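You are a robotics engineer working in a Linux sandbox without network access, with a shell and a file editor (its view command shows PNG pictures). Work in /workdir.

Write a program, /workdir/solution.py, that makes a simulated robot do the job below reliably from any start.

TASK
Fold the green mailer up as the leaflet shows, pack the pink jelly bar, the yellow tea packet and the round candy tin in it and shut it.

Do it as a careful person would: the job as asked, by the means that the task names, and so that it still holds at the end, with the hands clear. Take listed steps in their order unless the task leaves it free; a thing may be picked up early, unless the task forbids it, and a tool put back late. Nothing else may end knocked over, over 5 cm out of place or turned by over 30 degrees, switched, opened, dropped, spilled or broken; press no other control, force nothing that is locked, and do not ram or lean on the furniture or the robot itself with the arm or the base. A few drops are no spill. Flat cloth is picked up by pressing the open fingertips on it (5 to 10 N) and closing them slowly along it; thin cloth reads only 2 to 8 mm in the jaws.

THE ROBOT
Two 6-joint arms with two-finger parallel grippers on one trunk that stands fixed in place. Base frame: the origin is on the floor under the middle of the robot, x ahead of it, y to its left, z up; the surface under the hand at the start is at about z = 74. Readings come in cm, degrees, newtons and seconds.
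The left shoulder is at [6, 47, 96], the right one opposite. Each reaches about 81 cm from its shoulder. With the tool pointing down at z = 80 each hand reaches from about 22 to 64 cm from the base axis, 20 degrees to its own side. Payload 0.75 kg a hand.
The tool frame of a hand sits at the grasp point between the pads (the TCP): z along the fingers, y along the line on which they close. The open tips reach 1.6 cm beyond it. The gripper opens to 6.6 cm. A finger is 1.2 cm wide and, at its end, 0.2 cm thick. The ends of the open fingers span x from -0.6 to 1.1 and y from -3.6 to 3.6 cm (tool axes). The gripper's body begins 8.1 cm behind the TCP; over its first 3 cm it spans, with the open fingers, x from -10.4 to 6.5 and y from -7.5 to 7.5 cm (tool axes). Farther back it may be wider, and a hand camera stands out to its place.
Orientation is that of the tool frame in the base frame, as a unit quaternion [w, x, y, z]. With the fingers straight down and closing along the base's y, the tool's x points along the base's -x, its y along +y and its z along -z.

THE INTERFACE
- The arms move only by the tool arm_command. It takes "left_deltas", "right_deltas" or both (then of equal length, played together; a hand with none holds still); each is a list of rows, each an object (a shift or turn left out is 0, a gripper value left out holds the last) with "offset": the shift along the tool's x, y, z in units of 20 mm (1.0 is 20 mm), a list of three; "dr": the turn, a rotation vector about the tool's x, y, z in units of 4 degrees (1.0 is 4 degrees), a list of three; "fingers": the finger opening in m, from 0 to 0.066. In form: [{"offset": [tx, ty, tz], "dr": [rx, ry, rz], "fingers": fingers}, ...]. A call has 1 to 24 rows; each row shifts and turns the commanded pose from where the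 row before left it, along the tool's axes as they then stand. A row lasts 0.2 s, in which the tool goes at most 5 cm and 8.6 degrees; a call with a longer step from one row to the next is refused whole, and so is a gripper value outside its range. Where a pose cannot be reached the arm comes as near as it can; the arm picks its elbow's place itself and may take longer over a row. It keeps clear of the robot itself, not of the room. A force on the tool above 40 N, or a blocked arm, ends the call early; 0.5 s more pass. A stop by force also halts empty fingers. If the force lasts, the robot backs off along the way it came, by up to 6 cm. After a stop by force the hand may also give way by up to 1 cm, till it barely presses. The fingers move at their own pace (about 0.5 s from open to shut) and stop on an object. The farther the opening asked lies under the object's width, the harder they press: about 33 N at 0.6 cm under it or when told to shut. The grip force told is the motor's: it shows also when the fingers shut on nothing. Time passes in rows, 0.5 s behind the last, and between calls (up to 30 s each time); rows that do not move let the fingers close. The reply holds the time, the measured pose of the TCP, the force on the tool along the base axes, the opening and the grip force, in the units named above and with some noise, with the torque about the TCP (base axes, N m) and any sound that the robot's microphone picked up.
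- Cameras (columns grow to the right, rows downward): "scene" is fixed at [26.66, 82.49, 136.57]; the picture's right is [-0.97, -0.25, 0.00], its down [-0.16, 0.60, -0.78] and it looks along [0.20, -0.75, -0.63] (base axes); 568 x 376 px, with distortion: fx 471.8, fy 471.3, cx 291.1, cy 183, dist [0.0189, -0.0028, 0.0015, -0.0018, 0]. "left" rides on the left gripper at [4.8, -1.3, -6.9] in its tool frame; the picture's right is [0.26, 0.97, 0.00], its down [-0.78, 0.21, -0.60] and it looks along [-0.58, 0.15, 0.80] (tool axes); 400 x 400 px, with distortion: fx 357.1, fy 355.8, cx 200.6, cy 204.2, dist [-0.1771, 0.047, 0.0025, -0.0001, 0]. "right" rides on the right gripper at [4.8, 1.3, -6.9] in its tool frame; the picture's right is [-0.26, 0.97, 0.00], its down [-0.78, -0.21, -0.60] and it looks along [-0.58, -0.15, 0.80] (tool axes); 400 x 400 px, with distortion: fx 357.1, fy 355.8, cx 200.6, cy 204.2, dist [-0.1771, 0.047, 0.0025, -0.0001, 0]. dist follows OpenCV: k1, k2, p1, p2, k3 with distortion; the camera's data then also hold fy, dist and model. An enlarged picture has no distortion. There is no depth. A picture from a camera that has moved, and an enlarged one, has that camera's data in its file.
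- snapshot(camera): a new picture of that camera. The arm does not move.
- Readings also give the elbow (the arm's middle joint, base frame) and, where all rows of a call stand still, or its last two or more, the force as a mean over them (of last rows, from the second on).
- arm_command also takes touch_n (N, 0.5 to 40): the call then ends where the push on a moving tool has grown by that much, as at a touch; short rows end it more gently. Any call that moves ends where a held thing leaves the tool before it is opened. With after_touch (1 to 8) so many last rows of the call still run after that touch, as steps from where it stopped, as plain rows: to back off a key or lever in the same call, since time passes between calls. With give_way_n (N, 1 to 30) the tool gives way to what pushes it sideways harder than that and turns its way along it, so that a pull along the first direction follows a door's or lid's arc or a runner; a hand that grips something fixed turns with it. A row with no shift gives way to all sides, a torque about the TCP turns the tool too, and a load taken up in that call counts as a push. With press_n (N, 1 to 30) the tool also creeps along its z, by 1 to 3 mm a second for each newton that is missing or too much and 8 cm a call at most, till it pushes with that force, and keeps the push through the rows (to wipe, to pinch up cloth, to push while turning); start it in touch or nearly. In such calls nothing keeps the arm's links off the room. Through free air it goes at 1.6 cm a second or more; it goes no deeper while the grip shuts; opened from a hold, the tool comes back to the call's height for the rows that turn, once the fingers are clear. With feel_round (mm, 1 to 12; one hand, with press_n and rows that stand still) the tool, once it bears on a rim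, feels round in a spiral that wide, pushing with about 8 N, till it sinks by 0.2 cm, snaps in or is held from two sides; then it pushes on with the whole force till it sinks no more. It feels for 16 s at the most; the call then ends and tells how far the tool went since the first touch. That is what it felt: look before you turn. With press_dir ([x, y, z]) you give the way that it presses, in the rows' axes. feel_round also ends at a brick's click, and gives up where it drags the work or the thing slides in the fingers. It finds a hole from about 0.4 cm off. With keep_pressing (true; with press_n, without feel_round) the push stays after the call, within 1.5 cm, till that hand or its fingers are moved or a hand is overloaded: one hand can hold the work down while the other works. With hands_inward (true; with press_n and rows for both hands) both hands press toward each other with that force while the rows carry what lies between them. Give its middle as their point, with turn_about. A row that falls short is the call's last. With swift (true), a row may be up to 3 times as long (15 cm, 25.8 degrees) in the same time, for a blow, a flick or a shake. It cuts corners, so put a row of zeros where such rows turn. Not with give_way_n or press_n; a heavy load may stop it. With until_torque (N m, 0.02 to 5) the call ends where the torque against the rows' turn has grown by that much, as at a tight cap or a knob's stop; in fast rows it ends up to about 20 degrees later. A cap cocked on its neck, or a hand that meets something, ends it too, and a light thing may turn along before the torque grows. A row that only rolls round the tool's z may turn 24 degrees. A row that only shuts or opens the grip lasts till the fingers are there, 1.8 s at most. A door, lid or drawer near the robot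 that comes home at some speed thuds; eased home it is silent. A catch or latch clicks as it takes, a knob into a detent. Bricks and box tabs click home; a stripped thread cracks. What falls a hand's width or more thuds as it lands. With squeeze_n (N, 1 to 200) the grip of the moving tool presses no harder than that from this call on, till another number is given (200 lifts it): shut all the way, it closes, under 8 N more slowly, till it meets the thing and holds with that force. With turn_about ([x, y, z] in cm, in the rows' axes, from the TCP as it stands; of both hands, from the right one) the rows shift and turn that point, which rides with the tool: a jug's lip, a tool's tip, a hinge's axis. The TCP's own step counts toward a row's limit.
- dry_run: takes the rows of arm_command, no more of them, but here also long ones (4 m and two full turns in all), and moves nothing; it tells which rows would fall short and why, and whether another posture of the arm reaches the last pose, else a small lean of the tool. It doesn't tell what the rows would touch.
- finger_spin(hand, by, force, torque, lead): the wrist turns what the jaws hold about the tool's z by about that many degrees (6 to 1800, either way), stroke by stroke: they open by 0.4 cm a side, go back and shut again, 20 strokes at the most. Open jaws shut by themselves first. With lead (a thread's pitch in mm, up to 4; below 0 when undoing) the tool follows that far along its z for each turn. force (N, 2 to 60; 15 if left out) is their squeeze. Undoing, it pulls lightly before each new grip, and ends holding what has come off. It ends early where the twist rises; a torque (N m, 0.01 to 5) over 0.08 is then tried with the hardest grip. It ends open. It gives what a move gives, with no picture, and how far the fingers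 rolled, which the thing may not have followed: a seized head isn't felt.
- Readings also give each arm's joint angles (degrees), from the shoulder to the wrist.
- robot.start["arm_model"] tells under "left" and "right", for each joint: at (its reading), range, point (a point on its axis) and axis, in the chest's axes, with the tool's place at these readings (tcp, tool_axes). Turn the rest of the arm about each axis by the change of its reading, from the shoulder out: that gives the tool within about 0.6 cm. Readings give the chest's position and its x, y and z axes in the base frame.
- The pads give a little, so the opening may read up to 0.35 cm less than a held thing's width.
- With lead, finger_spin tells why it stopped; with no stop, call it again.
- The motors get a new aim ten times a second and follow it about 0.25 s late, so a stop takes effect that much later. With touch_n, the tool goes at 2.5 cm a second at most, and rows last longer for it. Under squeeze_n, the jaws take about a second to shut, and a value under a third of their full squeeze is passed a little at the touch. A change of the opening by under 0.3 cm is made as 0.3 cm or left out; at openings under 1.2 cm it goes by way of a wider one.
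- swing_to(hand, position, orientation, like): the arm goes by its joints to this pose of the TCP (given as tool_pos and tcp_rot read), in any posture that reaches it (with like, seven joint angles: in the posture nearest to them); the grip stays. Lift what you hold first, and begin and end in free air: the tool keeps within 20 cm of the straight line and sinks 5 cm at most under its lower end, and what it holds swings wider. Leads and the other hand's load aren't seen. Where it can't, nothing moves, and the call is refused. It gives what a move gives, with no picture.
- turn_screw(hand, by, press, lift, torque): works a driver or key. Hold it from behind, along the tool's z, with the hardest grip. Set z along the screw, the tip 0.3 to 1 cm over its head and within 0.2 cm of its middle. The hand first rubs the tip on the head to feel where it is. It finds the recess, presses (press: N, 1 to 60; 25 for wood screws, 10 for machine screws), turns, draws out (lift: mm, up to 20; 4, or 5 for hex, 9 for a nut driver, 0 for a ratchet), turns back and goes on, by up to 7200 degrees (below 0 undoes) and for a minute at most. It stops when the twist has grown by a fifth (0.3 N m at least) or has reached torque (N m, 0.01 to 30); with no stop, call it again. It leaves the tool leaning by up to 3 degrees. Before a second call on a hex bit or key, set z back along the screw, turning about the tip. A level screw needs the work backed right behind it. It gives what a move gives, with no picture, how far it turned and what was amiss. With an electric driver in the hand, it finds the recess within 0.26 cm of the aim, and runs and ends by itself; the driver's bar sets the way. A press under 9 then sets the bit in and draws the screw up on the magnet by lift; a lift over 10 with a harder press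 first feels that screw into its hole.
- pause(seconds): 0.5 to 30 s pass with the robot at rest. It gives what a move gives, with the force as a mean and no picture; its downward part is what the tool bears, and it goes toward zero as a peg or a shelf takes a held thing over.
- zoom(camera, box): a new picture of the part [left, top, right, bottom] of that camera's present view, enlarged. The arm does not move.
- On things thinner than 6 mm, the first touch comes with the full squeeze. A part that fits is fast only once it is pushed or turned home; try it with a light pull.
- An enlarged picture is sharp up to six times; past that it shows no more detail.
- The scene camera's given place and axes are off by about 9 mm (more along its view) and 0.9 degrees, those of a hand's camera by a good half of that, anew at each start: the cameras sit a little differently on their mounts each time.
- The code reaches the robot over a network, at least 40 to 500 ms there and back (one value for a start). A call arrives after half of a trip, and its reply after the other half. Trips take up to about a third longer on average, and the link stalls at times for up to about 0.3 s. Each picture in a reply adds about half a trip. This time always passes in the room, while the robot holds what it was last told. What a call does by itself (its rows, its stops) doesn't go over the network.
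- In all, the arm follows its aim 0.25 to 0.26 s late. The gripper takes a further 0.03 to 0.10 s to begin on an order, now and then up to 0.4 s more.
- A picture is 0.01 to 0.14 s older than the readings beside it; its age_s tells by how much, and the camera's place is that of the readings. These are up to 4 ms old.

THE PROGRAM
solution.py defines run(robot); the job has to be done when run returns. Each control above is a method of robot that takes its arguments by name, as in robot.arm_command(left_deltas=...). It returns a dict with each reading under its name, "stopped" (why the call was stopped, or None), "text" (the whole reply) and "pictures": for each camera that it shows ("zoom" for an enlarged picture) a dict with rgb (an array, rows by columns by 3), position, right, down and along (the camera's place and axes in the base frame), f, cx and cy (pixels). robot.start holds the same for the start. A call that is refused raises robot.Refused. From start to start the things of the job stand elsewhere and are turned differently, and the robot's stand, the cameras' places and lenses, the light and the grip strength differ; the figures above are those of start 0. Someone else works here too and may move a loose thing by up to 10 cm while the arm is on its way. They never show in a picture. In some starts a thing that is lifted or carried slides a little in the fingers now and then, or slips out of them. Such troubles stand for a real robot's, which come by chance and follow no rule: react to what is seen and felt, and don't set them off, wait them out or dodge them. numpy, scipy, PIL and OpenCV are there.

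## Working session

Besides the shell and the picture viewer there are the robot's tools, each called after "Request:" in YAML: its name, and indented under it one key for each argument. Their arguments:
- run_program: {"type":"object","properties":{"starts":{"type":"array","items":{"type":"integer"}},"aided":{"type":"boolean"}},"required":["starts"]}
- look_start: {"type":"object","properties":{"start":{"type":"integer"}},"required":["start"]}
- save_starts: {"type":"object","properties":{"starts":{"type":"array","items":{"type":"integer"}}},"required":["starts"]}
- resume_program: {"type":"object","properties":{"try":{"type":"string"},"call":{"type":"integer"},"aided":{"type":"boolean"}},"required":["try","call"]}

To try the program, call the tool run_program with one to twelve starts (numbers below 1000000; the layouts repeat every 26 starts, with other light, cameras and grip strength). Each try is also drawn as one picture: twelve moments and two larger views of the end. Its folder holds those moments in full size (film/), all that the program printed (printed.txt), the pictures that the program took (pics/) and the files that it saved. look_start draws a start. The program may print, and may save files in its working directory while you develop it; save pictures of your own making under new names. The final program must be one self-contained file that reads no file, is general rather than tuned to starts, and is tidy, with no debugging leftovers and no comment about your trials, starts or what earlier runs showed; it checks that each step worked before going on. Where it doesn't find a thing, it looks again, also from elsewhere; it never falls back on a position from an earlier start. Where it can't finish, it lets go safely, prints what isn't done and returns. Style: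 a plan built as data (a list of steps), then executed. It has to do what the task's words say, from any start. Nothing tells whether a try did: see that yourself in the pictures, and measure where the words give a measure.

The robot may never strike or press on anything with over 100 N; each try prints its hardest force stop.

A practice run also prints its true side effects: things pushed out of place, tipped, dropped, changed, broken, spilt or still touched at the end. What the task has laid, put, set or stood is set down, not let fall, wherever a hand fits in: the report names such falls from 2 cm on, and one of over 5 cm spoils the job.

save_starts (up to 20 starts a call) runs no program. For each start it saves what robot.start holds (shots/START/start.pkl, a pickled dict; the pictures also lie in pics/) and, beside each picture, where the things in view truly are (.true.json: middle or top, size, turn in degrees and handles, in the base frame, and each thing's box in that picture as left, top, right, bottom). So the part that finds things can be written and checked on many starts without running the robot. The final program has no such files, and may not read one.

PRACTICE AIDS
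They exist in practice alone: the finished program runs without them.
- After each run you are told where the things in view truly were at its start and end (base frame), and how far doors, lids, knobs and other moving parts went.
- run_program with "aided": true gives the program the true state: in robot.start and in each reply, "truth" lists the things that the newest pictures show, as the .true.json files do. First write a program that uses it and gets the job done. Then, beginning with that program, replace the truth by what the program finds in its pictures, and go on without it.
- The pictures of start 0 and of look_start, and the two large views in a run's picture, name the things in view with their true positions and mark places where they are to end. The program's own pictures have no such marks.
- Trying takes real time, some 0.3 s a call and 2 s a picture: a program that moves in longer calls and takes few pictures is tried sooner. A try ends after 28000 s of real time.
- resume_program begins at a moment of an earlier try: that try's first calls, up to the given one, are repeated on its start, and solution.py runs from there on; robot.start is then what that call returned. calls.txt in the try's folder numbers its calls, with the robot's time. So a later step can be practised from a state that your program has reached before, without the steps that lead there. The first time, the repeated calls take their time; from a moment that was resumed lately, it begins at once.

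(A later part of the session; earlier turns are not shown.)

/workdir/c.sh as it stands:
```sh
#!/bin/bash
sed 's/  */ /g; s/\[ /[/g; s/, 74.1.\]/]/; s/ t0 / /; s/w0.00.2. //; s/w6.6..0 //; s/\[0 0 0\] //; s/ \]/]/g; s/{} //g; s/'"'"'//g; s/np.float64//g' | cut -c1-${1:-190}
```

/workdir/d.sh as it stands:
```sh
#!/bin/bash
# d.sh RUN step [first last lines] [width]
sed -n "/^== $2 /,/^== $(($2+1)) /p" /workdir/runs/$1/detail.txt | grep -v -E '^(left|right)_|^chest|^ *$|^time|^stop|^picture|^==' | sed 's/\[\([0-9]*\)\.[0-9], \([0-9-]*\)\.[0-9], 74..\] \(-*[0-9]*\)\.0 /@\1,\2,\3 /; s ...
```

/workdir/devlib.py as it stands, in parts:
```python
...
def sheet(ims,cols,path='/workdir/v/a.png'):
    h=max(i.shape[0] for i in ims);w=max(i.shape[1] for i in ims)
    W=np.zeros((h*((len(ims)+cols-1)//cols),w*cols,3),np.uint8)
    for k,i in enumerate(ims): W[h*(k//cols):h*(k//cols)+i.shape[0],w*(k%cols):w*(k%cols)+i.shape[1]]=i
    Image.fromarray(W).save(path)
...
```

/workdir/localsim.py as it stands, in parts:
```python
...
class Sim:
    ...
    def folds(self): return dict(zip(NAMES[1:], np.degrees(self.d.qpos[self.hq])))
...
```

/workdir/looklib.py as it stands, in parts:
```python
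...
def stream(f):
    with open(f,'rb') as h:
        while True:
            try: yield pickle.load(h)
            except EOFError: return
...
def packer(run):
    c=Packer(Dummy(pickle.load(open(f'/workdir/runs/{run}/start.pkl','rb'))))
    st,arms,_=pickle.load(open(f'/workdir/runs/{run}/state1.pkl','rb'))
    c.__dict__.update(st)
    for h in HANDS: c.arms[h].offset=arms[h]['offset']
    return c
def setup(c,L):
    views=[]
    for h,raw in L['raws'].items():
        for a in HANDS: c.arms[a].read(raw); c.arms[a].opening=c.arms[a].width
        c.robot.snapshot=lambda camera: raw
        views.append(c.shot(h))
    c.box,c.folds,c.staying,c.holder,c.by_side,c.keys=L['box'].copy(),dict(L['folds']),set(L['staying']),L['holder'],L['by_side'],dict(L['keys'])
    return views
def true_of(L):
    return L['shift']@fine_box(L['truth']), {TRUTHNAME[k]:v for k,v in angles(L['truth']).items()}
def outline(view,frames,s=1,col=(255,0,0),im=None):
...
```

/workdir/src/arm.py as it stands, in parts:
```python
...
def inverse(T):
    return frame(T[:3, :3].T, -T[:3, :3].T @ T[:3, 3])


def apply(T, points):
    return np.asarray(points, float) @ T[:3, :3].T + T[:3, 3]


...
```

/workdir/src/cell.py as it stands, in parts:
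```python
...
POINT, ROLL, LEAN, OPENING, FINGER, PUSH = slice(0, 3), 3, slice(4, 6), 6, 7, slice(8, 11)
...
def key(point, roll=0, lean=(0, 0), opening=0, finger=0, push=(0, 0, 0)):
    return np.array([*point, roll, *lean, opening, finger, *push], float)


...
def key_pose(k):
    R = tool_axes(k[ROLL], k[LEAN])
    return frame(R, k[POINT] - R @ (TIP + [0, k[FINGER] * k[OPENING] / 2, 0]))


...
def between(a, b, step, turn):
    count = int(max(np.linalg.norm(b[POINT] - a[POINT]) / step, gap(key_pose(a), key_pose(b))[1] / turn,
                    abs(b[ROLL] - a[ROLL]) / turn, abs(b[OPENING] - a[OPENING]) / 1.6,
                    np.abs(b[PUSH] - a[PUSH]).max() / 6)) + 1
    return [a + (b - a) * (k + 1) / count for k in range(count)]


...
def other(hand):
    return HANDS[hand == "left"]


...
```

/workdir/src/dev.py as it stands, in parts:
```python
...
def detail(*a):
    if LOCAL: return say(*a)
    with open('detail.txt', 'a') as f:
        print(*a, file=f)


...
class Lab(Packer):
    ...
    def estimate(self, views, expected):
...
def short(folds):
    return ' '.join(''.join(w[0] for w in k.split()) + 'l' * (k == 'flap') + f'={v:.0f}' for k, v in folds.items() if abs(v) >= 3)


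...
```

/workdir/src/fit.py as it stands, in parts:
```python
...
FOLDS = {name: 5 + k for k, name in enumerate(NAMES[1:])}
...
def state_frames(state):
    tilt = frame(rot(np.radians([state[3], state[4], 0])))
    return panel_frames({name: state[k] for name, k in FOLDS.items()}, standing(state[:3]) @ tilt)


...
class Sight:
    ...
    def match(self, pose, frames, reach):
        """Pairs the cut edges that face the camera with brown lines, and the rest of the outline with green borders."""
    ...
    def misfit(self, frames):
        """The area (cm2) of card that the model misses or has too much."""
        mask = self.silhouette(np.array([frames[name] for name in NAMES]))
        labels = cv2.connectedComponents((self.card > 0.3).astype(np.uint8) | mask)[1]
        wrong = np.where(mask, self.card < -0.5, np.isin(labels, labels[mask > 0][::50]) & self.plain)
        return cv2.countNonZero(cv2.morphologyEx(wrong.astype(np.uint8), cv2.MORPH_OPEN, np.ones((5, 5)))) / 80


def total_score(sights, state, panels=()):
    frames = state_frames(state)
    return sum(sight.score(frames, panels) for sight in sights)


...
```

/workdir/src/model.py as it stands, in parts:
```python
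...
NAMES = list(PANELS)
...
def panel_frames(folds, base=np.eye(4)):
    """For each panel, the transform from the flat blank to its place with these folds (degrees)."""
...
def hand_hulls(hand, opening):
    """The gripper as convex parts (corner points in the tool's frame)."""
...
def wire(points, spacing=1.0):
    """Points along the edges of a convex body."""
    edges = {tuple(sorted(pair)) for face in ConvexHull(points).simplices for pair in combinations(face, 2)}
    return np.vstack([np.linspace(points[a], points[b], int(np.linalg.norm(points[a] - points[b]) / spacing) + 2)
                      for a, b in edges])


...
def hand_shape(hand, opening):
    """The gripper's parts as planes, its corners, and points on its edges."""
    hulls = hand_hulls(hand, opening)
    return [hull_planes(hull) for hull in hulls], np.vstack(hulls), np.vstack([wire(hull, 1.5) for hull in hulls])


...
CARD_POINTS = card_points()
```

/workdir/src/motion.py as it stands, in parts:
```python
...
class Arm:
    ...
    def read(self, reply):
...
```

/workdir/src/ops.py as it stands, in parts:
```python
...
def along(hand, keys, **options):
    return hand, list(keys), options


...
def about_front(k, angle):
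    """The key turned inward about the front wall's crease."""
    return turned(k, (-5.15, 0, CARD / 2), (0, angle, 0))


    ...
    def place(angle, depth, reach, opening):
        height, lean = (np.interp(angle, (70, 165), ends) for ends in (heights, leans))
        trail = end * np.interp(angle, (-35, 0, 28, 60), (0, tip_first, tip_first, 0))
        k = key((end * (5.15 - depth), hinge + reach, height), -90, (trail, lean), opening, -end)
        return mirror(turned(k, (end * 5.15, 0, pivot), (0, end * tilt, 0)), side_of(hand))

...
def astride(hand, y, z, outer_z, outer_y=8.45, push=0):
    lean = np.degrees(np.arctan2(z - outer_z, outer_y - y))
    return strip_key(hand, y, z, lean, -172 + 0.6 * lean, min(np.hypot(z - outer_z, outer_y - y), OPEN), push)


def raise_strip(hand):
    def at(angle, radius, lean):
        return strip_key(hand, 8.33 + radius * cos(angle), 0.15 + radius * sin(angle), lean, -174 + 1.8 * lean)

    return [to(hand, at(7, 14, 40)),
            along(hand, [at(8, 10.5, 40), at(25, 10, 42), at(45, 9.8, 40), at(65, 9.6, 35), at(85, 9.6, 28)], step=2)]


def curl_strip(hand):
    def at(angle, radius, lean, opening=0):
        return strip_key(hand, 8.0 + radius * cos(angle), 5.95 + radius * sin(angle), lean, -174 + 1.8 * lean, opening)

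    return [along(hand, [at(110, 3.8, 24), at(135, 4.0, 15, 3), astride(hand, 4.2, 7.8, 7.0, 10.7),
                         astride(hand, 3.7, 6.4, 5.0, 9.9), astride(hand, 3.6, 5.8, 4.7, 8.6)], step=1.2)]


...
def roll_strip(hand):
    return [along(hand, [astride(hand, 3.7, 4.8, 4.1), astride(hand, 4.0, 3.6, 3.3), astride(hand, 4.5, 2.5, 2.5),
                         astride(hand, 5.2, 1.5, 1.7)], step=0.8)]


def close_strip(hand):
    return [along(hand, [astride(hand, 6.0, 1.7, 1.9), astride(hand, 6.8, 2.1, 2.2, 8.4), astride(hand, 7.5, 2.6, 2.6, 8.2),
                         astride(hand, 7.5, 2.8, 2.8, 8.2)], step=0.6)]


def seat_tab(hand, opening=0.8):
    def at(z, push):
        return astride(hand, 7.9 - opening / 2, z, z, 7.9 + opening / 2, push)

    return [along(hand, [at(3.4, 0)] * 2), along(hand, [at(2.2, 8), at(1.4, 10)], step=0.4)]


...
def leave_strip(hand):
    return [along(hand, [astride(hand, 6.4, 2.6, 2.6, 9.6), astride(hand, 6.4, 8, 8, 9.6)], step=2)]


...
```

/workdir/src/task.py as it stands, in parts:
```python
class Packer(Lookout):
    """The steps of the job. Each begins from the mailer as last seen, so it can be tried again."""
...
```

```bash
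cd /workdir && cat > t_v11.py <<'E'
"""python t_v11.py RUN_startN CALL [RUN CALL ...]: redo one look and draw it"""
import sys; from looklib import *
ims=[]
for run,n in zip(sys.argv[1::2],sys.argv[2::2]):
    c=packer(run); L=[L for L in stream(f'runs/{run}/looks.pkl') if L['n']==int(n)][0]
    views=setup(c,L); c.fixed=L['fixed']
    m=Packer.estimate(c,views,L['expected']); print(run,n,round(m,1),short(c.folds))
    sights=list(map(c.sight,views))
    st=lambda f: np.r_[c.place(),0,0,[f[k] for k in FOLDS]]
    tb,tf=true_of(L); f2=c.folds|{k:v for k,v in tf.items() if abs(v-c.folds[k])>8}
    for f in (c.folds,f2):
        s=st(f); print(' score',round(total_score(sights,s,range(len(NAMES))),1),'misfit',[round(x.misfit(state_frames(s)),1) for x in sights])
    for v in views: ims+=[outline(v,panel_frames(c.folds,c.box),1.5),outline(v,panel_frames(f2,c.box),1.5,(0,0,255))]
sheet(ims,2)
E
python t_v11.py 067_start28 247; sed -n '/^def state_frames/,/^def fit_mailer/p' src/fit.py
```

```text
067_start28 247 0.0 f=75 b=85 lfe=87 lbe=86 lw=11 rfe=91 rbe=91
 score 422.9 misfit [0.0]
 score 424.2 misfit [0.0]
def state_frames(state):
    tilt = frame(rot(np.radians([state[3], state[4], 0])))
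    return panel_frames({name: state[k] for name, k in FOLDS.items()}, standing(state[:3]) @ tilt)


def carried_by(name):
    """The numbers of a panel and of all that hang on it."""
    return [NAMES.index(name)] + sum((carried_by(child) for child in NAMES if PANELS[child][0] == name), [])


class Sight:
    """What one view tells of the mailer: where there is card, and where its brown cut edges run."""

    def __init__(self, view, excused, leaflet_x):
        self.view = view
        self.plain = view.on_level(np.dstack(np.indices(excused.shape)[::-1]), TABLE_Z)[..., 0] < leaflet_x
        unsure = excused | view.dark | (cv2.blur(view.rgb, (3, 3)).max(axis=2) < 28)
        view.dark = view.dark | unsure & ~view.green
        green = cv2.morphologyEx(view.soft, cv2.MORPH_CLOSE, np.ones((5, 5)))
        r, g, _ = (cv2.GaussianBlur(view.rgb.astype(np.float32), (0, 0), 0.7) / view.cast / np.sqrt(3)).transpose(2, 0, 1)
        ridge = cv2.morphologyEx((r - g) / (r + g + 20), cv2.MORPH_TOPHAT, np.ones((7, 7)))
        cuts = np.clip(ridge / (0.05 + 0.07 * green) - 0.3, 0, 1.3) * (r > 0.8 * g) * ~(view.hidden | view.dark)
        self.cuts = cv2.GaussianBlur(cuts.astype(np.float32), (0, 0), 1)
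        self.cut_evidence = ((self.cuts - 0.2) * ~(view.hidden | view.dark)).astype(np.float32)
        card = 2 * np.maximum(green, np.minimum(1.5 * self.cuts, 1)) - 1
        self.card = np.where(view.hidden, 0, np.where(unsure, np.maximum(card, 0), card)).astype(np.float32)

    def silhouette(self, T):
        pixels = self.view.project(np.einsum("nij,nj->ni", T[CORNER_PANEL], CORNERS)[:, :3])
        pixels = np.clip(8 * pixels + 0.5, -30000, 30000).astype(np.int32)
        mask = np.zeros(self.card.shape, np.uint8)
        for k in range(len(NAMES)):
            cv2.fillPoly(mask, [pixels[CORNER_PANEL == k]], 1, cv2.LINE_8, 3)
        return mask

    def score(self, frames, panels=()):
        """How much card (cm2) the panels cover, and how well the cut edges of the given ones lie on brown lines."""
        view, T = self.view, np.array([frames[name] for name in NAMES])
        mask, eye = self.silhouette(T), view.pose[:3, 3]
        score = cv2.mean(self.card, mask)[0] * cv2.countNonZero(mask) / 80
        own = np.flatnonzero(EDGE_CUT & np.isin(EDGE_PANEL, panels))
        if len(own):
            T = T[EDGE_PANEL[own]]
            points = np.einsum("nij,nj->ni", T[:, :3, :2], EDGE_POINT[own]) + T[:, :3, 3] + T[:, :3, 2] * CARD / 2
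            rays = points - eye
            facing = -np.einsum("nij,nj,ni->n", T[:, :3, :2], EDGE_OUT[own], rays) / np.linalg.norm(rays, axis=1)
            shown = np.clip(2 * facing, 0, 1) * (cast(frames, eye, rays)[0] > 0.985)
            score += 0.6 * shown @ view.sample(self.cut_evidence, view.project(points))[:, 0]
        return score

    def match(self, pose, frames, reach):
        """Pairs the cut edges that face the camera with brown lines, and the rest of the outline with green borders."""
        view = self.view.posed(pose)
        flat, points, pixels, normal, facing = outline_in(view, frames, CARD / 2)
        keep = np.flatnonzero(EDGE_CUT & (facing > 0.3))
        keep = keep[cast(frames, pose[:3, 3], points[keep] - pose[:3, 3])[0] > 0.985]
        matches = [match_edges(view, frames, reach, 0.3)]
        if len(keep):
            steps = np.arange(-reach - 1.5, reach + 1.51, 0.5)
            profile = view.sample(self.cuts, pixels[keep, None] + normal[keep, None] * steps[:, None])
            best = np.argmax(profile[:, 3:-3] * np.exp(-0.5 * (steps[3:-3] / reach) ** 2), axis=1)
            window = profile[np.arange(len(keep))[:, None], best[:, None] + np.arange(7)]
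            offset = steps[best] + window ** 3 @ np.arange(7) / 2 / (np.sum(window ** 3, axis=1) + 1e-9)
            hit, offset = keep[window[:, 3] > 0.2], offset[window[:, 3] > 0.2]
            matches.append((hit, flat[hit], normal[hit], pixels[hit] + normal[hit] * offset[:, None]))
        return [np.concatenate(parts) for parts in zip(*matches)]

    def misfit(self, frames):
        """The area (cm2) of card that the model misses or has too much."""
        mask = self.silhouette(np.array([frames[name] for name in NAMES]))
        labels = cv2.connectedComponents((self.card > 0.3).astype(np.uint8) | mask)[1]
        wrong = np.where(mask, self.card < -0.5, np.isin(labels, labels[mask > 0][::50]) & self.plain)
        return cv2.countNonZero(cv2.morphologyEx(wrong.astype(np.uint8), cv2.MORPH_OPEN, np.ones((5, 5)))) / 80


def total_score(sights, state, panels=()):
    frames = state_frames(state)
    return sum(sight.score(frames, panels) for sight in sights)


def search_place(sights, state):
    """The state moved, by a hand's width or so, to where it covers most of the card that is seen."""
    frames = panel_frames({name: state[k] for name, k in FOLDS.items()})
    points = np.vstack([apply(frames[name], points) for name, points in CARD_POINTS.items()])[::11]
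    places = state[:3] + np.array(list(product(np.arange(-12, 13, 1.5), np.arange(-12, 13, 1.5), range(-48, 49, 8))))
    points = np.einsum("pij,nj->pni", standing(places)[:, :3], np.insert(points, 3, 1, axis=1))
    rough = sum(sight.view.sample(cv2.blur(sight.card, (9, 9)), sight.view.project(points)).mean(axis=1) for sight in sights)

    def loss(place):
        return -total_score(sights, np.r_[place, state[3:]])

    places = sorted(places[np.argsort(-rough)[:240:2]], key=loss)
    simplex = np.vstack([np.zeros(3), np.diag([1.5, 1.5, 8])])
    fits = [minimize(loss, place, method="Nelder-Mead", options={"initial_simplex": place + simplex, "maxfev": 70})
            for place in places[:4]]
    return np.r_[min(fits, key=lambda fit: fit.fun).x, state[3:]]


def surprise(name, angles, likely):
    """What it costs that a fold stands at these angles, given some likely states."""
    away = np.abs(np.subtract.outer(angles, likely[:, FOLDS[name]])).min(axis=-1)
    return 0.8 * np.log1p((away / fold_range(name)[2]) ** 2)


def scan_mailer(sights, state, likely, loose, fixed):
    """Improve the place and each fold in turn by trying values."""
    def best(changes, panels=(), costs=0):
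        return state + changes[np.argmax(np.array([total_score(sights, tried, panels) for tried in state + changes]) - costs)]

    axes = np.eye(len(state))
    shifts = np.vstack([0 * axes[0], axes[:3], -axes[:3]]) * np.r_[1, 1, 3, np.zeros(len(state) - 3)]
    for steps, stride in (((0.3, 0.3), 5), ((0.6, 0.3, 0.3, 0.15), 2)):
        for step in steps:
            state = best(step * shifts, costs=0.3 * shifts.any(axis=1))
        for name in sorted((name for name in FOLDS if name not in fixed), key=lambda name: name not in loose):
            k, (low, high, spread) = FOLDS[name], fold_range(name)
            changes = stride * np.arange(-40, 41)
            changes = changes[np.abs(changes) <= (10 if stride == 2 else 200 if name in loose else 6 * spread)]
            changes = changes[(changes == 0) | (state[k] + changes >= low) & (state[k] + changes <= high)]
            state = best(np.outer(changes, axes[k]), carried_by(name), surprise(name, state[k] + changes, likely))
    return state


def refine_mailer(sights, state, fixed):
    """Fit the whole state to the borders of the green, allowing each camera to be turned a little."""
    def parts(values):
        poses = [nudged(sight.view.pose, np.r_[0, 0, 0, turn]) for sight, turn in zip(sights, values[len(state):].reshape(-1, 3))]
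        return zip(sights, poses), state_frames(values[:len(state)])

    def matcher(values, reach):
        cameras, frames = parts(values)
        return [sight.match(pose, frames, reach) for sight, pose in cameras]

    def errors(values, matches):
        cameras, frames = parts(values)
        return np.concatenate([edge_errors(sight.view, pose, frames, match) for (sight, pose), match in zip(cameras, matches)])

    folds = [0.5 if name in fixed else 0.7 * fold_range(name)[2] for name in FOLDS]
    spread = np.r_[0.6, 0.6, 2, 0.7, 0.7, folds, [0.002] * 3 * len(sights)]
    return refine(np.r_[state, np.zeros(3 * len(sights))], spread, errors, matcher, [6, 4, 3, 3])[0][:len(state)]


def fit_mailer(sights, likely, loose, fixed):
```

View /workdir/v/a.png

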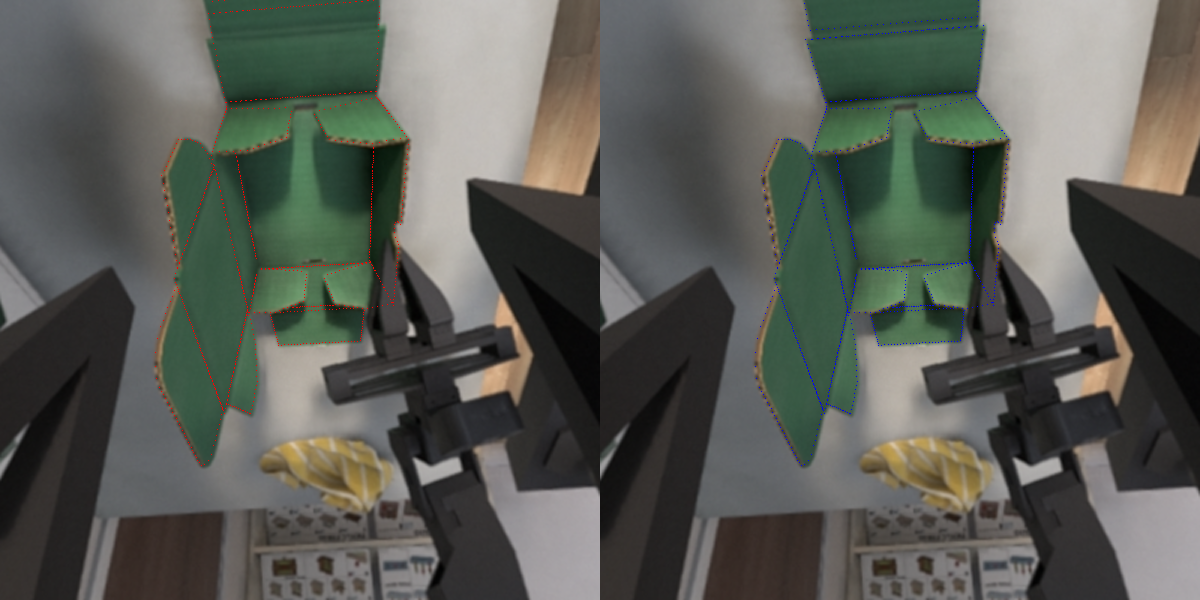

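```bash
cd /workdir && ./d.sh 067_start38 13 1 22 200; for n in 414 415 416 417; do grep -A22 -- "^--- $n " runs/067_start38/text.txt | awk '/^---/{c++} c<2' | grep -E '^---|right_tool|right_joint|reach' | cut -c1-260; done; grep found runs/067_start38/log.txt
```

```text
410 ITEM candy tin (array([29.9, -9.3, 74.9]), 0) [([30.4, -9.4, 75.8], -115.0)]
410 ITEM tea packet (array([44.42, -15.98, 74.9]), 66) [([44.9, -16.0, 75.8], -115.0)]
412 ITEM tea packet (array([44.55, -15.91, 74.9]), 65) [([44.9, -16.0, 75.8], -115.0)]
TROUBLE Stopped(a hand fell short)
416 REACH right [42.86 -16.44 104.26] Trouble(the right hand finds no free way)
416 REACH right [37.73 -14.56 105.75] Trouble(the right hand finds no free way)
416 REACH right [39.27 -22.74 105.94] Trouble(the right hand finds no free way)
416 REACH right [47.91 -11.8 104.18] Trouble(the right hand finds no free way)
416 REACH right [37.02 -7.04 104.99] Trouble(the right hand finds no free way)
418 LOOK l m0 [45.6 3.6 38.9] l=-12 lw=9 rw=-6 miss [-0.03 0.02] -0.1 true 
418 REACH right [33.3 -14.35 107.23] Trouble(the right hand finds no free way)
418 REACH right [35.03 -16.13 107.23] Trouble(the right hand finds no free way)
418 REACH right [32.69 -11.93 107.23] Trouble(the right hand finds no free way)
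418 REACH right [37.43 -16.81 107.23] Trouble(the right hand finds no free way)
418 REACH right [34.35 -13.74 100.33] Trouble(the right hand finds no free way)
418 REACH right [35.64 -15.08 100.33] Trouble(the right hand finds no free way)
418 REACH right [33.9 -11.93 100.33] Trouble(the right hand finds no free way)
418 REACH right [37.43 -15.6 100.33] Trouble(the right hand finds no free way)
418 REACH right [29.55 -16.51 102.13] Trouble(the right hand finds no free way)
418 REACH right [32.87 -19.88 102.13] Trouble(the right hand finds no free way)
418 REACH right [28.36 -11.93 102.13] Trouble(the right hand finds no free way)
418 REACH right [37.43 -21.14 102.13] Trouble(the right hand finds no free way)
--- 414 arm_command {'right_deltas': 16} None 
right_tool_pos: [44.55, -16.06, 79.52]
right_joint angles: [39.3, 30.2, 0.0, 104.3, -3.6, 22.6, -175.7]
right hand out of reach, approached as far as the arm can: row 7 (row 7: joint 6 at its end (1 is at the shoulder); short by 1.7 cm and 7.0 degrees)
--- 415 arm_command {'right_deltas': 11, 'squeeze_n': 200} None 
right_tool_pos: [42.85, -17.27, 87.31]
right_joint angles: [39.7, 17.4, 0.0, 107.9, -3.5, 30.5, -175.7]
--- 416 swing_to {'hand': 'right', 'position': [43.19423910221835, -17.03040200343934, 88.59931356424528], 'orientation': [np.float64(-0.06479621181273822), np.float64(0.9216882049264123), np.float64(0.3160061373223055), np.float64(0.21548184380332988)], 'like
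right_tool_pos: [42.89, -17.22, 87.34]
right_joint angles: [39.6, 17.4, 0.0, 107.9, -3.4, 30.3, -175.8]
--- 417 snapshot {'camera': 'left'} None 
found [31.59 24.58 -4.49] 15.25 59.5 [ 37.5 -12. ] [ 0.5 -0.3  0.7 -1.   0.2  1.8] [-0.  -0.3  0.4  0.2  0.9  0.9]
  ! 418 Trouble('the tea packet is not found') ['pack']
  ! 420 Trouble('the tea packet is not found') ['pack']
  ! 422 Trouble('the tea packet is not found') ['pack']
  ! 424 Trouble('the tea packet is not found') ['pack']
  ! 426 Trouble('the tea packet is not found') ['pack']
```

```bash
cd /workdir && ./d.sh 067_start39 8 1 26 170 | sed -E 's/lbe=[0-9]* |lfe=[0-9]* |llw=[0-9]* |lw=[0-9]* //g'; grep -A22 -- "^--- 311 " runs/067_start39/text.txt | awk '/^---/{c++} c<2' | grep -E '^---|right_tool|right_joint|right_force|reach|stopped' | cut -c1-260;  grep found runs/067_start39/log.txt
```

```text
spot [43. 7.5 4.] -1.0 r.reach-0.4,r.j2-0.7,r.board-0.9,c.board-1.0
spot [43. 19.5 -10.] 0.6 r.pitch0.6,r.board0.6
spot [46. 18. -14.] 0.1 r.pitch0.1,r.board0.3
300 go l [-4.85 1.92 3.8] lag0.2 w0.20/32 [-12 -4 4] @45,21,-118 bw=83 fw=87 liw=2 low=2 lwt=2 rbe=91 rfe=88 
spot [37. 22.5 -4.] 0.8 r.board0.8
drag [45.6 21.86 -27.49] -> [37. 22.5 -4.]
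301 dragged l [-5.07 1.96 3.77] lag0.1 w0.20/33 [9 1 2] @37,21,-96 bw=83 fw=87 lwt=1 rbe=91 rfe=88 row=24 
304 LOOK r m0 [37.8 22. -5.2] f=88 b=83 rfe=93 rbe=95 ro=25 miss [-0.14 0.25] 0.0 true rfe=88 rbe=91
305 to r [7.42 -10.32 6.55] lag0.1 [-5 -8 0] @37,21,-95 bw=83 fw=87 rbe=91 rfe=88 row=24 
306 go r [6.97 -10.2 6.13] lag0.4 [14 20 -9] @37,21,-96 bw=90 fw=87 rbe=91 rfe=89 row=24 
307 to r [-0.43 -22.09 2.12] lag0.3 [-4 -8 4] @37,21,-96 bw=90 fw=87 rfe=89 row=24 
308 go r [-0.56 -9.37 9.49] lag0.3 [-11 -26 0] @37,21,-96 bw=90 fw=87 rbe=91 rfe=89 riw=6 row=83 rwt=7 
spot [33. 10.5 -16.] 0.9 c.board0.9
drag [37.75 22.01 -5.19] -> [33. 10.5 -16.]
309 dragged l [-5.07 2.02 3.77] lag0.0 w0.20/33 [-4 5 3] @33,10,-105 bw=89 fw=87 rbe=91 rfe=89 riw=4 row=84 rwt=5 
310 go r [-0.46 -3.48 6.87] lag1.0 w5.24/2 [-5 -28 12] @33,10,-106 bw=89 fw=87 rbe=96 rfe=96 riw=10 row=91 rwt=69 
311 STOP stopped in row 6 (right hand): the force on the tool passed its limit at 40 N (the readings are from after the stop); the commanded pose is now the measured one 
[17.21, -22.92, 111.09]
right joints allow a turn about the tools z of: [260.0, -80.0]
TROUBLE Stopped(stopped in row 6 (right hand): the force on the tool passed its limit at 40 N (the readings are from after the stop); the commanded pose is now the measur
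320 LOOK lr m0 [34. 10.2 -17.4] f=72 b=85 l=3 fl=-4 rfe=96 rbe=93 ro=52 ri=49 miss [-0.13 -0.22] 0.3 true rt=40 rfe=89
spot [40. 6. 16.] -0.7 r.board-0.5,c.board-0.7
spot [46. 18. -14.] 0.1 r.pitch0.1,r.board0.3
322 to l [-7.67 5.88 7.47] lag0.2 w3.81/0 [1 1 0] @33,10,-108 bw=88 fw=71 liw=1 lwt=1 rfe=89 tf=-1 
323 go l [-6.2 1.91 3.81] lag0.2 w0.24/32 [-3 -1 1] @33,10,-108 bw=87 fw=71 lwt=1 rbe=92 rfe=89 row=50 
325 LOOK r m0 [34.1 10.6 -17.8] f=73 b=86 rfe=97 rbe=100 ro=52 ri=48 miss [-0.14 0.32] 0.0 true rfe=89 rbe=92
--- 311 arm_command {'right_deltas': 8} stopped in row 6 (right hand): the force on the tool passed its limit at 40 N (the readings are from after the stop); the commanded pose is now the measured one 
right_tool_pos: [30.23, 3.9, 81.56]
right_force: [8.2, 16.4, 6.9]
right_joint angles: [65.0, 49.2, 0.0, 59.5, -1.5, 67.4, -87.2]
stopped in row 6 (right hand): the force on the tool passed its limit at 40 N (the readings are from after the stop); the commanded pose is now the measured one
found [ 33.79  23.88 -38.81] 17.25 58.5 [ 38.  -10.5] [ 0.8 -0.2  0.3 -2.5 -0.7 -2.2] [ 1.2  0.6 -0.9 -2.2 -1.3  0.9]
```

```bash
cd /workdir && cat > t_roll.py <<'E'
import re,glob,sys
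for d in sorted(sum((glob.glob(f'runs/{r}*') for r in sys.argv[1:]),[])):
    t=open(d+'/detail.txt').read(); T=open(d+'/text.txt').read()
    for step,h in ((8,'right'),(11,'left')):
        m=re.search(rf'== {step} .*?(== {step+1} |\Z)',t,re.S)
        if not m: continue
        L=m.group(0).split('\n')
        for i,l in enumerate(L):
            a=re.match(rf'(\d+) \S+ go {h[0]} \[\s*\S+\s+-?(3\.\d*|4\.\d*)\s+([5-7]\.\d*)\s*\] (lag\S+ )?w(\S+)/\S+ \[(.*?)\] \[(\S+), (\S+), \S+\] (\S+) .*?(?:{h[0]}iw=(\S+))? ?(?:l=\S+ )?.*{h[0]}ow=(\S+).*{h[0]}wt=(\S+)',l)
            if not a: continue
            n=int(a[1]); J=re.search(rf'--- {n} .*?{h}_joint angles: \[(.*?)\]',T,re.S)[1].split(', ')
            nx=re.search(rf'--- {n+1} (.*?)\n.*?{h}_force: (\[.*?\])',T,re.S)
            print(d[5:].replace('_start','/'),h[0],n,f'@{float(a[7]):.0f},{float(a[8]):.0f},{float(a[9])+90:.0f}','y',a[2],'z',a[3],'w',a[5],'F',' '.join(a[6].split()),'wt',a[12],'j2',J[1],'j3',J[3],'j5',J[5],'>','STOP' if 'stopped' in nx[1] and 'force' in nx[1] else nx[2])
E
python t_roll.py 067 062 | cut -c1-130
```

```text
062/0 r 303 @33,12,0 y 3.72 z 5.87 w 5.12 F -8 -18 4 wt 83 j2 47.1 j3 65.8 j5 54.3 > [2.7, 6.2, 0.3]
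062/0 l 373 @47,6,2 y 3.72 z 7.04 w 5.12 F -14 16 16 wt 69 j2 36.8 j3 83.5 j5 47.5 > STOP
062/0 l 391 @47,5,1 y 3.06 z 7.27 w 5.10 F -12 10 17 wt 72 j2 37.2 j3 82.3 j5 48.2 > STOP
062/0 l 409 @48,5,1 y 3.15 z 7.31 w 5.12 F -16 14 19 wt 73 j2 38.4 j3 80.0 j5 49.3 > STOP
062/0 l 428 @49,4,4 y 3.39 z 7.06 w 5.10 F -14 15 16 wt 73 j2 40.7 j3 76.0 j5 51.0 > STOP
062/0 l 449 @49,5,5 y 3.36 z 7.21 w 5.15 F -11 12 18 wt 99 j2 39.6 j3 77.8 j5 49.9 > STOP
062/0 l 468 @51,4,9 y 3.07 z 7.27 w 5.12 F -9 10 17 wt 88 j2 41.6 j3 74.0 j5 51.4 > STOP
062/1 r 367 @44,6,-3 y 3.84 z 6.1 w 5.21 F -10 -21 6 wt 80 j2 48.3 j3 63.5 j5 55.4 > [-10.9, -15.2, -1.0]
062/1 l 430 @49,4,10 y 3.83 z 6.13 w 5.12 F -11 14 4 wt 77 j2 39.6 j3 79.4 j5 47.1 > [-13.2, 14.3, 6.2]
062/21 r 304 @39,8,-4 y 3.75 z 5.8 w 5.14 F -10 -22 5 wt 83 j2 46.5 j3 66.9 j5 53.8 > [4.9, 8.4, 1.0]
062/21 r 340 @43,6,15 y 3.93 z 5.29 w 5.10 F -18 -16 3 wt 53 j2 49.6 j3 61.8 j5 58.3 > [-17.7, -24.5, 4.9]
062/21 l 402 @45,-2,3 y 3.54 z 6.99 w 5.25 F -15 23 16 wt 69 j2 41.2 j3 74.5 j5 49.9 > STOP
062/21 l 420 @45,-2,3 y 3.9 z 5.77 w 5.14 F -11 14 4 wt 84 j2 43.8 j3 71.9 j5 51.1 > [-17.1, 21.2, 7.0]
062/4 r 297 @35,10,1 y 3.8 z 5.89 w 5.18 F -10 -22 7 wt 82 j2 45.8 j3 67.8 j5 53.3 > [-2.1, -6.3, 7.4]
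062/4 l 363 @49,4,11 y 3.85 z 5.55 w 5.12 F -10 13 4 wt 86 j2 41.6 j3 76.7 j5 49.3 > [-15.5, 14.3, 5.1]
062/6 r 306 @35,10,0 y 3.62 z 5.77 w 5.17 F -7 -15 4 wt 82 j2 46.4 j3 67.0 j5 54.1 > [-6.8, -13.9, 0.6]
062/6 l 359 @47,2,7 y 3.63 z 6.89 w 5.14 F -13 18 13 wt 67 j2 39.2 j3 78.7 j5 48.7 > STOP
062/6 l 377 @48,2,5 y 3.35 z 7.08 w 5.10 F -13 16 15 wt 72 j2 40.9 j3 75.1 j5 50.6 > STOP
062/6 l 396 @48,1,8 y 3.61 z 6.87 w 5.10 F -12 16 13 wt 72 j2 42.5 j3 72.4 j5 51.8 > STOP
062/6 l 415 @48,1,7 y 3.54 z 6.84 w 5.21 F -12 16 13 wt 72 j2 43.0 j3 71.6 j5 52.2 > STOP
062/6 l 437 @48,2,9 y 3.98 z 5.42 w 5.10 F -11 16 4 wt 88 j2 43.0 j3 74.1 j5 51.0 > [-15.4, 16.1, 4.6]
062/9 r 295 @34,10,16 y 3.87 z 5.56 w 5.10 F -9 -10 4 wt 86 j2 48.6 j3 63.3 j5 60.4 > [-14.8, -25.7, 4.5]
062/9 r 313 @45,7,4 y 4.68 z 6.54 w 3.39 F 9 14 -9 wt 53 j2 36.1 j3 93.5 j5 17.2 > [-4.1, -2.6, -5.4]
062/9 r 330 @44,8,1 y 3.86 z 5.13 w 5.19 F -18 -21 1 wt 53 j2 55.3 j3 51.0 j5 65.5 > [3.1, 1.9, -0.2]
062/9 l 396 @48,6,9 y 3.83 z 5.76 w 5.13 F -9 13 5 wt 81 j2 37.3 j3 84.7 j5 48.0 > [-11.3, 13.5, 6.9]
067/10 r 281 @36,10,11 y 3.67 z 5.92 w 5.17 F -13 -18 3 wt 81 j2 48.2 j3 63.6 j5 56.4 > [-10.4, -20.8, 4.5]
067/10 l 333 @38,15,-10 y 3.91 z 5.83 w 5.17 F -10 7 7 wt 81 j2 20.4 j3 115.5 j5 35.4 > [-6.7, 11.4, 8.1]
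067/28 r 281 @34,9,7 y 3.72 z 6.02 w 5.18 F -10 -16 4 wt 80 j2 43.2 j3 72.9 j5 51.5 > [-10.6, -23.5, 6.2]
067/28 l 331 @41,13,-11 y 3.7 z 5.7 w 5.12 F -8 5 6 wt 84 j2 24.8 j3 107.7 j5 38.3 > [-8.0, 9.3, 6.0]
067/38 r 323 @34,10,-3 y 3.75 z 5.99 w 5.15 F -6 -16 4 wt 82 j2 43.8 j3 72.1 j5 49.9 > [-4.0, -7.1, 0.4]
067/38 l 373 @39,15,-10 y 3.69 z 5.83 w 5.15 F -11 9 6 wt 81 j2 22.0 j3 112.9 j5 35.7 > [-9.0, 12.2, 7.4]
067/39 r 310 @33,10,-16 y 3.48 z 6.87 w 5.24 F -5 -28 12 wt 69 j2 43.3 j3 70.9 j5 54.2 > STOP
067/39 r 348 @35,6,-46 y 3.56 z 6.93 w 5.08 F 7 -20 14 wt 98 j2 41.4 j3 74.4 j5 55.9 > STOP
067/39 r 373 @35,6,-46 y 3.52 z 6.89 w 5.12 F 6 -18 15 wt 101 j2 41.4 j3 74.4 j5 56.2 > STOP
067/39 r 398 @35,6,-46 y 3.7 z 6.84 w 5.12 F 7 -22 14 wt 101 j2 41.1 j3 75.1 j5 55.8 > STOP
067/39 r 423 @35,6,-46 y 3.69 z 6.85 w 5.13 F 6 -21 13 wt 102 j2 41.2 j3 74.9 j5 55.8 > STOP
067/39 r 455 @35,6,-46 y 3.59 z 6.81 w 5.19 F 8 -22 14 wt 103 j2 41.4 j3 74.7 j5 56.0 > STOP
067/48 r 306 @35,11,1 y 3.79 z 5.68 w 5.10 F -9 -16 4 wt 84 j2 45.9 j3 67.4 j5 53.1 > [-11.5, -22.9, 4.9]
067/48 l 355 @40,14,-10 y 3.74 z 5.92 w 5.16 F -12 8 6 wt 84 j2 24.2 j3 109.2 j5 39.4 > [-9.7, 10.9, 5.8]
067/49 r 325 @35,8,-40 y 3.7 z 6.12 w 5.18 F 6 -24 8 wt 79 j2 43.8 j3 71.2 j5 56.7 > [-11.6, -22.1, 0.4]
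067/49 l 376 @39,11,-10 y 3.98 z 5.93 w 5.16 F -10 9 6 wt 81 j2 25.7 j3 106.1 j5 39.6 > [-9.2, 11.2, 6.8]
067/51 r 320 @36,8,1 y 3.65 z 6.1 w 5.22 F -9 -20 7 wt 79 j2 42.4 j3 74.3 j5 50.1 > [-1.8, -4.3, 4.7]
067/51 l 373 @39,12,-9 y 3.72 z 5.92 w 5.13 F -11 8 6 wt 82 j2 24.8 j3 107.9 j5 40.0 > [-10.9, 9.5, 4.7]
```

```bash
cd /workdir && cat t_hh.py; python t_hh.py 067_start39 309 310 311 348 349;  python t_hh.py 067_start49 325 326; python t_hh.py 067_start51 320 321; python t_hh.py 067_start48 306 307; ls runs/067_start39/film | head -20
```

```text
import re,sys,pickle,numpy as np
np.set_printoptions(precision=1,suppress=True)
g={}; exec(open('/workdir/solution.py').read(),g); globals().update(g)
def calls(run):
    out={}
    for blk in open(f'runs/{run}/text.txt').read().split('--- ')[1:]:
        n=int(blk.split()[0]); d={}
        for l in blk.split('\n')[1:]:
            if ': ' in l:
                k,v=l.split(': ',1)
                try: d[k]=eval(v)
                except: pass
        d['head']=blk.split('\n')[0]; out[n]=d
    return out
def load(run,step):
    st,arms,n=pickle.load(open(f'runs/{run}/state{step}.pkl','rb'))
    start=pickle.load(open(f'runs/{run}/start.pkl','rb'))
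    A={h:Arm(h,start) for h in HANDS}
    for h in HANDS: A[h].offset=arms[h]['offset']
    return A,st
if __name__=='__main__' or 1:
  import __main__
  if len(sys.argv)>2 and 't_hh' in sys.argv[0]:
    run=sys.argv[1]; A,st=load(run,1); C=calls(run)
    for n in map(int,sys.argv[2:]):
        for h in HANDS: A[h].read(C[n])
        res=[]
        for h in HANDS:
            o=other(h); planes=hand_shape(h,round(A[h].width))[0]
            for j,hull in enumerate(hand_hulls(o,A[o].width)):
                P=apply(inverse(A[h].true)@A[o].true,wire(hull,0.3))
                for i,part in enumerate(planes): res.append((float(round((P@part[:,:3].T+part[:,3]).max(axis=1).min(),1)),h[0],i,j))
        print(n,sorted(res)[:3],C[n]['left_force'],C[n]['right_force'],C[n]['left_wrist_torque'],C[n]['left_joint angles'])
309 [(4.7, 'r', 5, 5), (6.8, 'l', 5, 5), (8.4, 'l', 5, 1)] [-2.2, 5.3, 3.2] [0.5, -2.2, -3.4] [-0.33, 0.25, -0.12] [36.1, 27.0, 0.0, 125.3, 77.5, 42.1, -143.6]
310 [(1.5, 'l', 5, 2), (1.6, 'r', 2, 5), (3.3, 'l', 5, 1)] [0.6, 3.2, 4.0] [-12.2, -25.4, 11.5] [-0.05, -0.04, 0.02] [36.0, 27.1, 0.0, 125.3, 77.6, 42.0, -144.2]
311 [(0.7, 'l', 5, 2), (0.7, 'r', 2, 5), (3.4, 'r', 1, 5)] [1.1, 2.0, 2.1] [8.2, 16.4, 6.9] [0.0, -0.02, -0.11] [35.9, 27.1, 0.0, 125.3, 77.4, 42.1, -144.8]
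348 [(1.1, 'l', 5, 2), (1.2, 'r', 2, 5), (3.2, 'l', 5, 1)] [-5.3, 4.1, 2.2] [-9.5, -18.6, 14.2] [-0.12, -0.1, 0.23] [35.6, 40.5, 0.0, 94.4, 46.4, 65.2, -134.3]
349 [(0.8, 'r', 2, 5), (0.9, 'l', 5, 2), (2.8, 'l', 5, 3)] [-1.8, 0.9, 0.9] [9.4, 21.1, 5.0] [0.03, -0.29, 0.15] [35.6, 40.6, 0.0, 94.4, 46.4, 65.3, -134.0]
325 [(1.4, 'l', 5, 2), (1.4, 'r', 2, 5), (3.6, 'r', 1, 5)] [2.0, 1.4, -0.7] [-10.6, -21.9, 8.3] [0.0, 0.09, -0.1] [33.2, 36.6, 0.0, 102.5, 51.5, 60.5, -130.3]
326 [(1.6, 'r', 2, 0), (2.2, 'l', 0, 2), (2.8, 'l', 1, 2)] [-7.3, 3.3, 1.4] [-11.6, -22.1, 0.4] [-0.04, -0.31, 0.14] [33.0, 36.6, 0.0, 102.5, 51.7, 60.5, -130.4]
320 [(1.7, 'l', 5, 2), (2.0, 'r', 2, 5), (3.9, 'r', 1, 5)] [2.7, 0.4, -0.7] [-9.2, -19.8, 7.0] [-0.3, -0.03, -0.06] [41.9, 27.2, 0.0, 124.4, 100.4, 31.8, -139.4]
321 [(1.9, 'r', 2, 0), (2.5, 'l', 0, 2), (3.1, 'l', 1, 2)] [-0.4, 2.7, 4.4] [-1.8, -4.3, 4.7] [0.13, -0.13, -0.01] [41.6, 27.2, 0.0, 124.5, 100.5, 31.7, -139.2]
306 [(1.8, 'l', 5, 2), (1.9, 'r', 2, 5), (4.0, 'l', 5, 5)] [-0.6, 2.1, 0.5] [-8.8, -15.9, 3.7] [-0.17, 0.07, -0.11] [40.6, 24.9, 0.0, 129.9, 98.5, 33.3, -145.3]
307 [(1.6, 'r', 2, 0), (2.2, 'l', 0, 2), (3.2, 'l', 1, 2)] [1.9, 0.8, 2.0] [-11.5, -22.9, 4.9] [0.26, -0.12, 0.01] [40.5, 24.9, 0.0, 129.9, 99.0, 33.2, -145.7]
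00_0s.png
01_37s.png
02_78s.png
03_122s.png
04_176s.png
05_253s.png
06_400s.png
07_555s.png
08_728s.png
09_853s.png
10_997s.png
11_1136s.png
```

```bash
cd /workdir && cat > t_h5.py <<'E'
from devlib import *
import devlib as D
def rows(moves):
    ks=[k for _,keys,_ in moves for k in keys]; out=[]
    for a,b in zip(ks,ks[1:]): out+=between(a,b,0.7,5)
    return out
def gaps(hk,ks,h='right'):
    o=other(h); H=key_pose(hk); res={}
    W=[wire(x,0.4) for x in hand_hulls(o,0.2)]; PL=hand_shape(o,0)[0]
    for n,k in enumerate(ks):
        w=round(k[OPENING]*2)/2; T=inverse(key_pose(k))@H; planes,_,pts=hand_shape(h,w)
        for j,x in enumerate(W):
            P=apply(T,x)
            g=min((P@p[:,:3].T+p[:,3]).max(axis=1).min() for p in planes)
            Q=apply(inverse(T),pts); g=min(g,(Q@PL[j][:,:3].T+PL[j][:,3]).max(axis=1).min())
            res[j]=min(res.get(j,(99,)),(round(float(g),1),n))
    return {j:v for j,v in res.items() if v[0]<4}
def earclear(hk):
    fr=panel_frames({'front':88.5,'left front ear':90,'back':88,'left back ear':90}); P=np.vstack([apply(fr[n],CARD_POINTS[n]) for n in ('left front ear',)]+[apply(fr['left front ear'],wire(np.array([[-10.6,8,0],[-10.45,10.2,0],[-10.6,8,.3],[-10,8,0]]),.2))])
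    L=apply(inverse(key_pose(hk)),P)
    return round(min((L@p[:,:3].T+p[:,3]).max(axis=1).min() for p in hand_shape('left',0)[0]),1), round(apply(key_pose(hk),hand_shape('left',0)[1])[:,2].min(),1)
if __name__=='__main__':
    h='right'; ks=rows(raise_strip(h)+curl_strip(h)+roll_strip(h)+close_strip(h)+seat_tab(h)+leave_strip(h))
    print([(n,k[:3].round(1).tolist()) for n,k in enumerate(ks) if n%8==0])
    for y,z,lean,roll in [(2,4,44,-90),(2,4,44,90),(1.5,4.3,50,-90),(2,4.3,48,-90),(3,3.6,36,90),(3,4,40,90)]:
        hk=about_front(key((-5.15,y,z),roll,(0,lean)),-1.5); print((y,z,lean,roll),earclear(hk),gaps(hk,ks))
    def curl(hand):
        m=curl_strip(hand); return [along(hand,m[0][1][:2]+[astride(hand,4.2,7.8,6.0,10.7),astride(hand,3.7,6.4,4.3,9.9),astride(hand,3.6,5.8,4.0,8.6)])]
    ks=rows(raise_strip(h)+curl(h)+[along(h,[astride(h,3.7,4.8,3.6),astride(h,4.0,3.6,3.0),astride(h,4.5,2.5,2.4),astride(h,5.2,1.5,1.7)])]+close_strip(h)+seat_tab(h)+leave_strip(h))
    for y,z,lean,roll in [(2,4,44,-90),(2,4.2,47,-90)]:
        hk=about_front(key((-5.15,y,z),roll,(0,lean)),-1.5); print('leaning',(y,z,lean,roll),earclear(hk),gaps(hk,ks))
E
python t_h5.py
```

```text
[(0, [-0.6, -21.6, 1.8]), (8, [-0.6, -17.9, 3.3]), (16, [-0.6, -14.7, 7.4]), (24, [-0.6, -9.8, 9.5]), (32, [-0.6, -5.6, 9.0]), (40, [-0.6, -3.9, 6.9]), (48, [-0.6, -4.5, 2.5]), (56, [-0.6, -7.5, 2.6]), (64, [-0.6, -7.1, 1.8]), (72, [-0.6, -6.4, 6.6])]
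(2, 4, 44, -90) (np.float64(1.2), np.float64(3.6)) {0: (1.7, 50), 1: (2.9, 51), 2: (3.6, 49), 3: (3.7, 48), 5: (1.3, 72)}
(2, 4, 44, 90) (np.float64(0.5), np.float64(3.6)) {0: (3.1, 50), 1: (2.0, 50), 2: (3.9, 49), 4: (1.5, 47)}
(1.5, 4.3, 50, -90) (np.float64(1.0), np.float64(3.8)) {0: (1.6, 50), 1: (2.9, 50), 2: (3.7, 50), 5: (2.1, 44)}
(2, 4.3, 48, -90) (np.float64(1.0), np.float64(3.8)) {0: (1.8, 50), 1: (2.9, 50), 2: (3.9, 50), 5: (2.1, 44)}
(3, 3.6, 36, 90) (np.float64(0.5), np.float64(3.2)) {0: (3.2, 50), 1: (2.3, 50), 2: (3.7, 50), 3: (3.6, 49), 4: (1.2, 48)}
(3, 4, 40, 90) (np.float64(0.5), np.float64(3.6)) {0: (3.2, 50), 1: (2.4, 50), 4: (1.8, 47)}
leaning (2, 4, 44, -90) (np.float64(1.2), np.float64(3.6)) {0: (1.7, 49), 1: (2.9, 50), 2: (3.6, 48), 3: (3.7, 47), 5: (1.3, 71)}
leaning (2, 4.2, 47, -90) (np.float64(1.0), np.float64(3.8)) {0: (1.8, 49), 1: (2.9, 49), 2: (3.8, 49), 5: (2.0, 70)}
```

```bash
cd /workdir && cat > /tmp/x.py <<'E'
import sys; sys.path.insert(0,'/workdir')
from t_h5 import *
h='right'
def curl(hand):
    m=curl_strip(hand); return [along(hand,m[0][1][:2]+[astride(hand,4.2,7.8,6.3,10.7),astride(hand,3.7,6.4,4.5,9.9),astride(hand,3.6,5.8,4.2,8.6)])]
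ks=rows(raise_strip(h)+curl(h)+[along(h,[astride(h,3.7,4.8,3.7),astride(h,4.0,3.6,3.1),astride(h,4.5,2.5,2.5),astride(h,5.2,1.5,1.7)])]+close_strip(h)+seat_tab(h)+[along(h,[astride(h,6.4,2.6,2.6,9.6),astride(h,6.4,8,7.3,9.6)])])
for y,z,lean,roll in [(2,4,44,-90),(2,4.1,47,-90),(2.2,4.15,48,-90),(2,4.2,49,-90)]:
    hk=about_front(key((-5.15,y,z),roll,(0,lean)),-1.5); print('leaning',(y,z,lean,roll),earclear(hk),gaps(hk,ks))
fr=panel_frames({'front':88.5,'back':88,'right wing':10}); P=np.vstack([apply(fr[n],CARD_POINTS[n]) for n in ('lid','right wing','flap','back')])
def lidgap(ks): return [round(min((apply(inverse(key_pose(k)),P)@p[:,:3].T+p[:,3]).max(axis=1).min() for p in hand_shape(h,round(k[OPENING]))[0]),1) for k in ks[20::4]]
print(np.array(lidgap(ks))); print(np.array(lidgap(rows(raise_strip(h)+curl_strip(h)+roll_strip(h)+close_strip(h)+seat_tab(h)+leave_strip(h)))))
E
python /tmp/x.py
```

```text
leaning (2, 4, 44, -90) (np.float64(1.2), np.float64(3.6)) {0: (1.7, 49), 1: (2.9, 50), 2: (3.6, 48), 3: (3.7, 47), 5: (2.0, 43)}
leaning (2, 4.1, 47, -90) (np.float64(0.9), np.float64(3.7)) {0: (1.8, 49), 1: (2.9, 49), 2: (3.9, 49), 5: (2.2, 44)}
leaning (2.2, 4.15, 48, -90) (np.float64(0.8), np.float64(3.7)) {0: (1.9, 49), 1: (2.9, 49), 5: (2.6, 44)}
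leaning (2, 4.2, 49, -90) (np.float64(0.8), np.float64(3.7)) {0: (1.9, 49), 1: (2.9, 49), 5: (2.7, 44)}
[4.8 2.7 1.2 1.6 1.8 1.1 0.9 0.6 0.4 0.2 0.3 0.3 0.5 1.6]
[4.8 2.7 1.2 1.6 2.1 1.  0.9 0.7 0.4 0.2 0.2 0.3 0.4 0.9]
```

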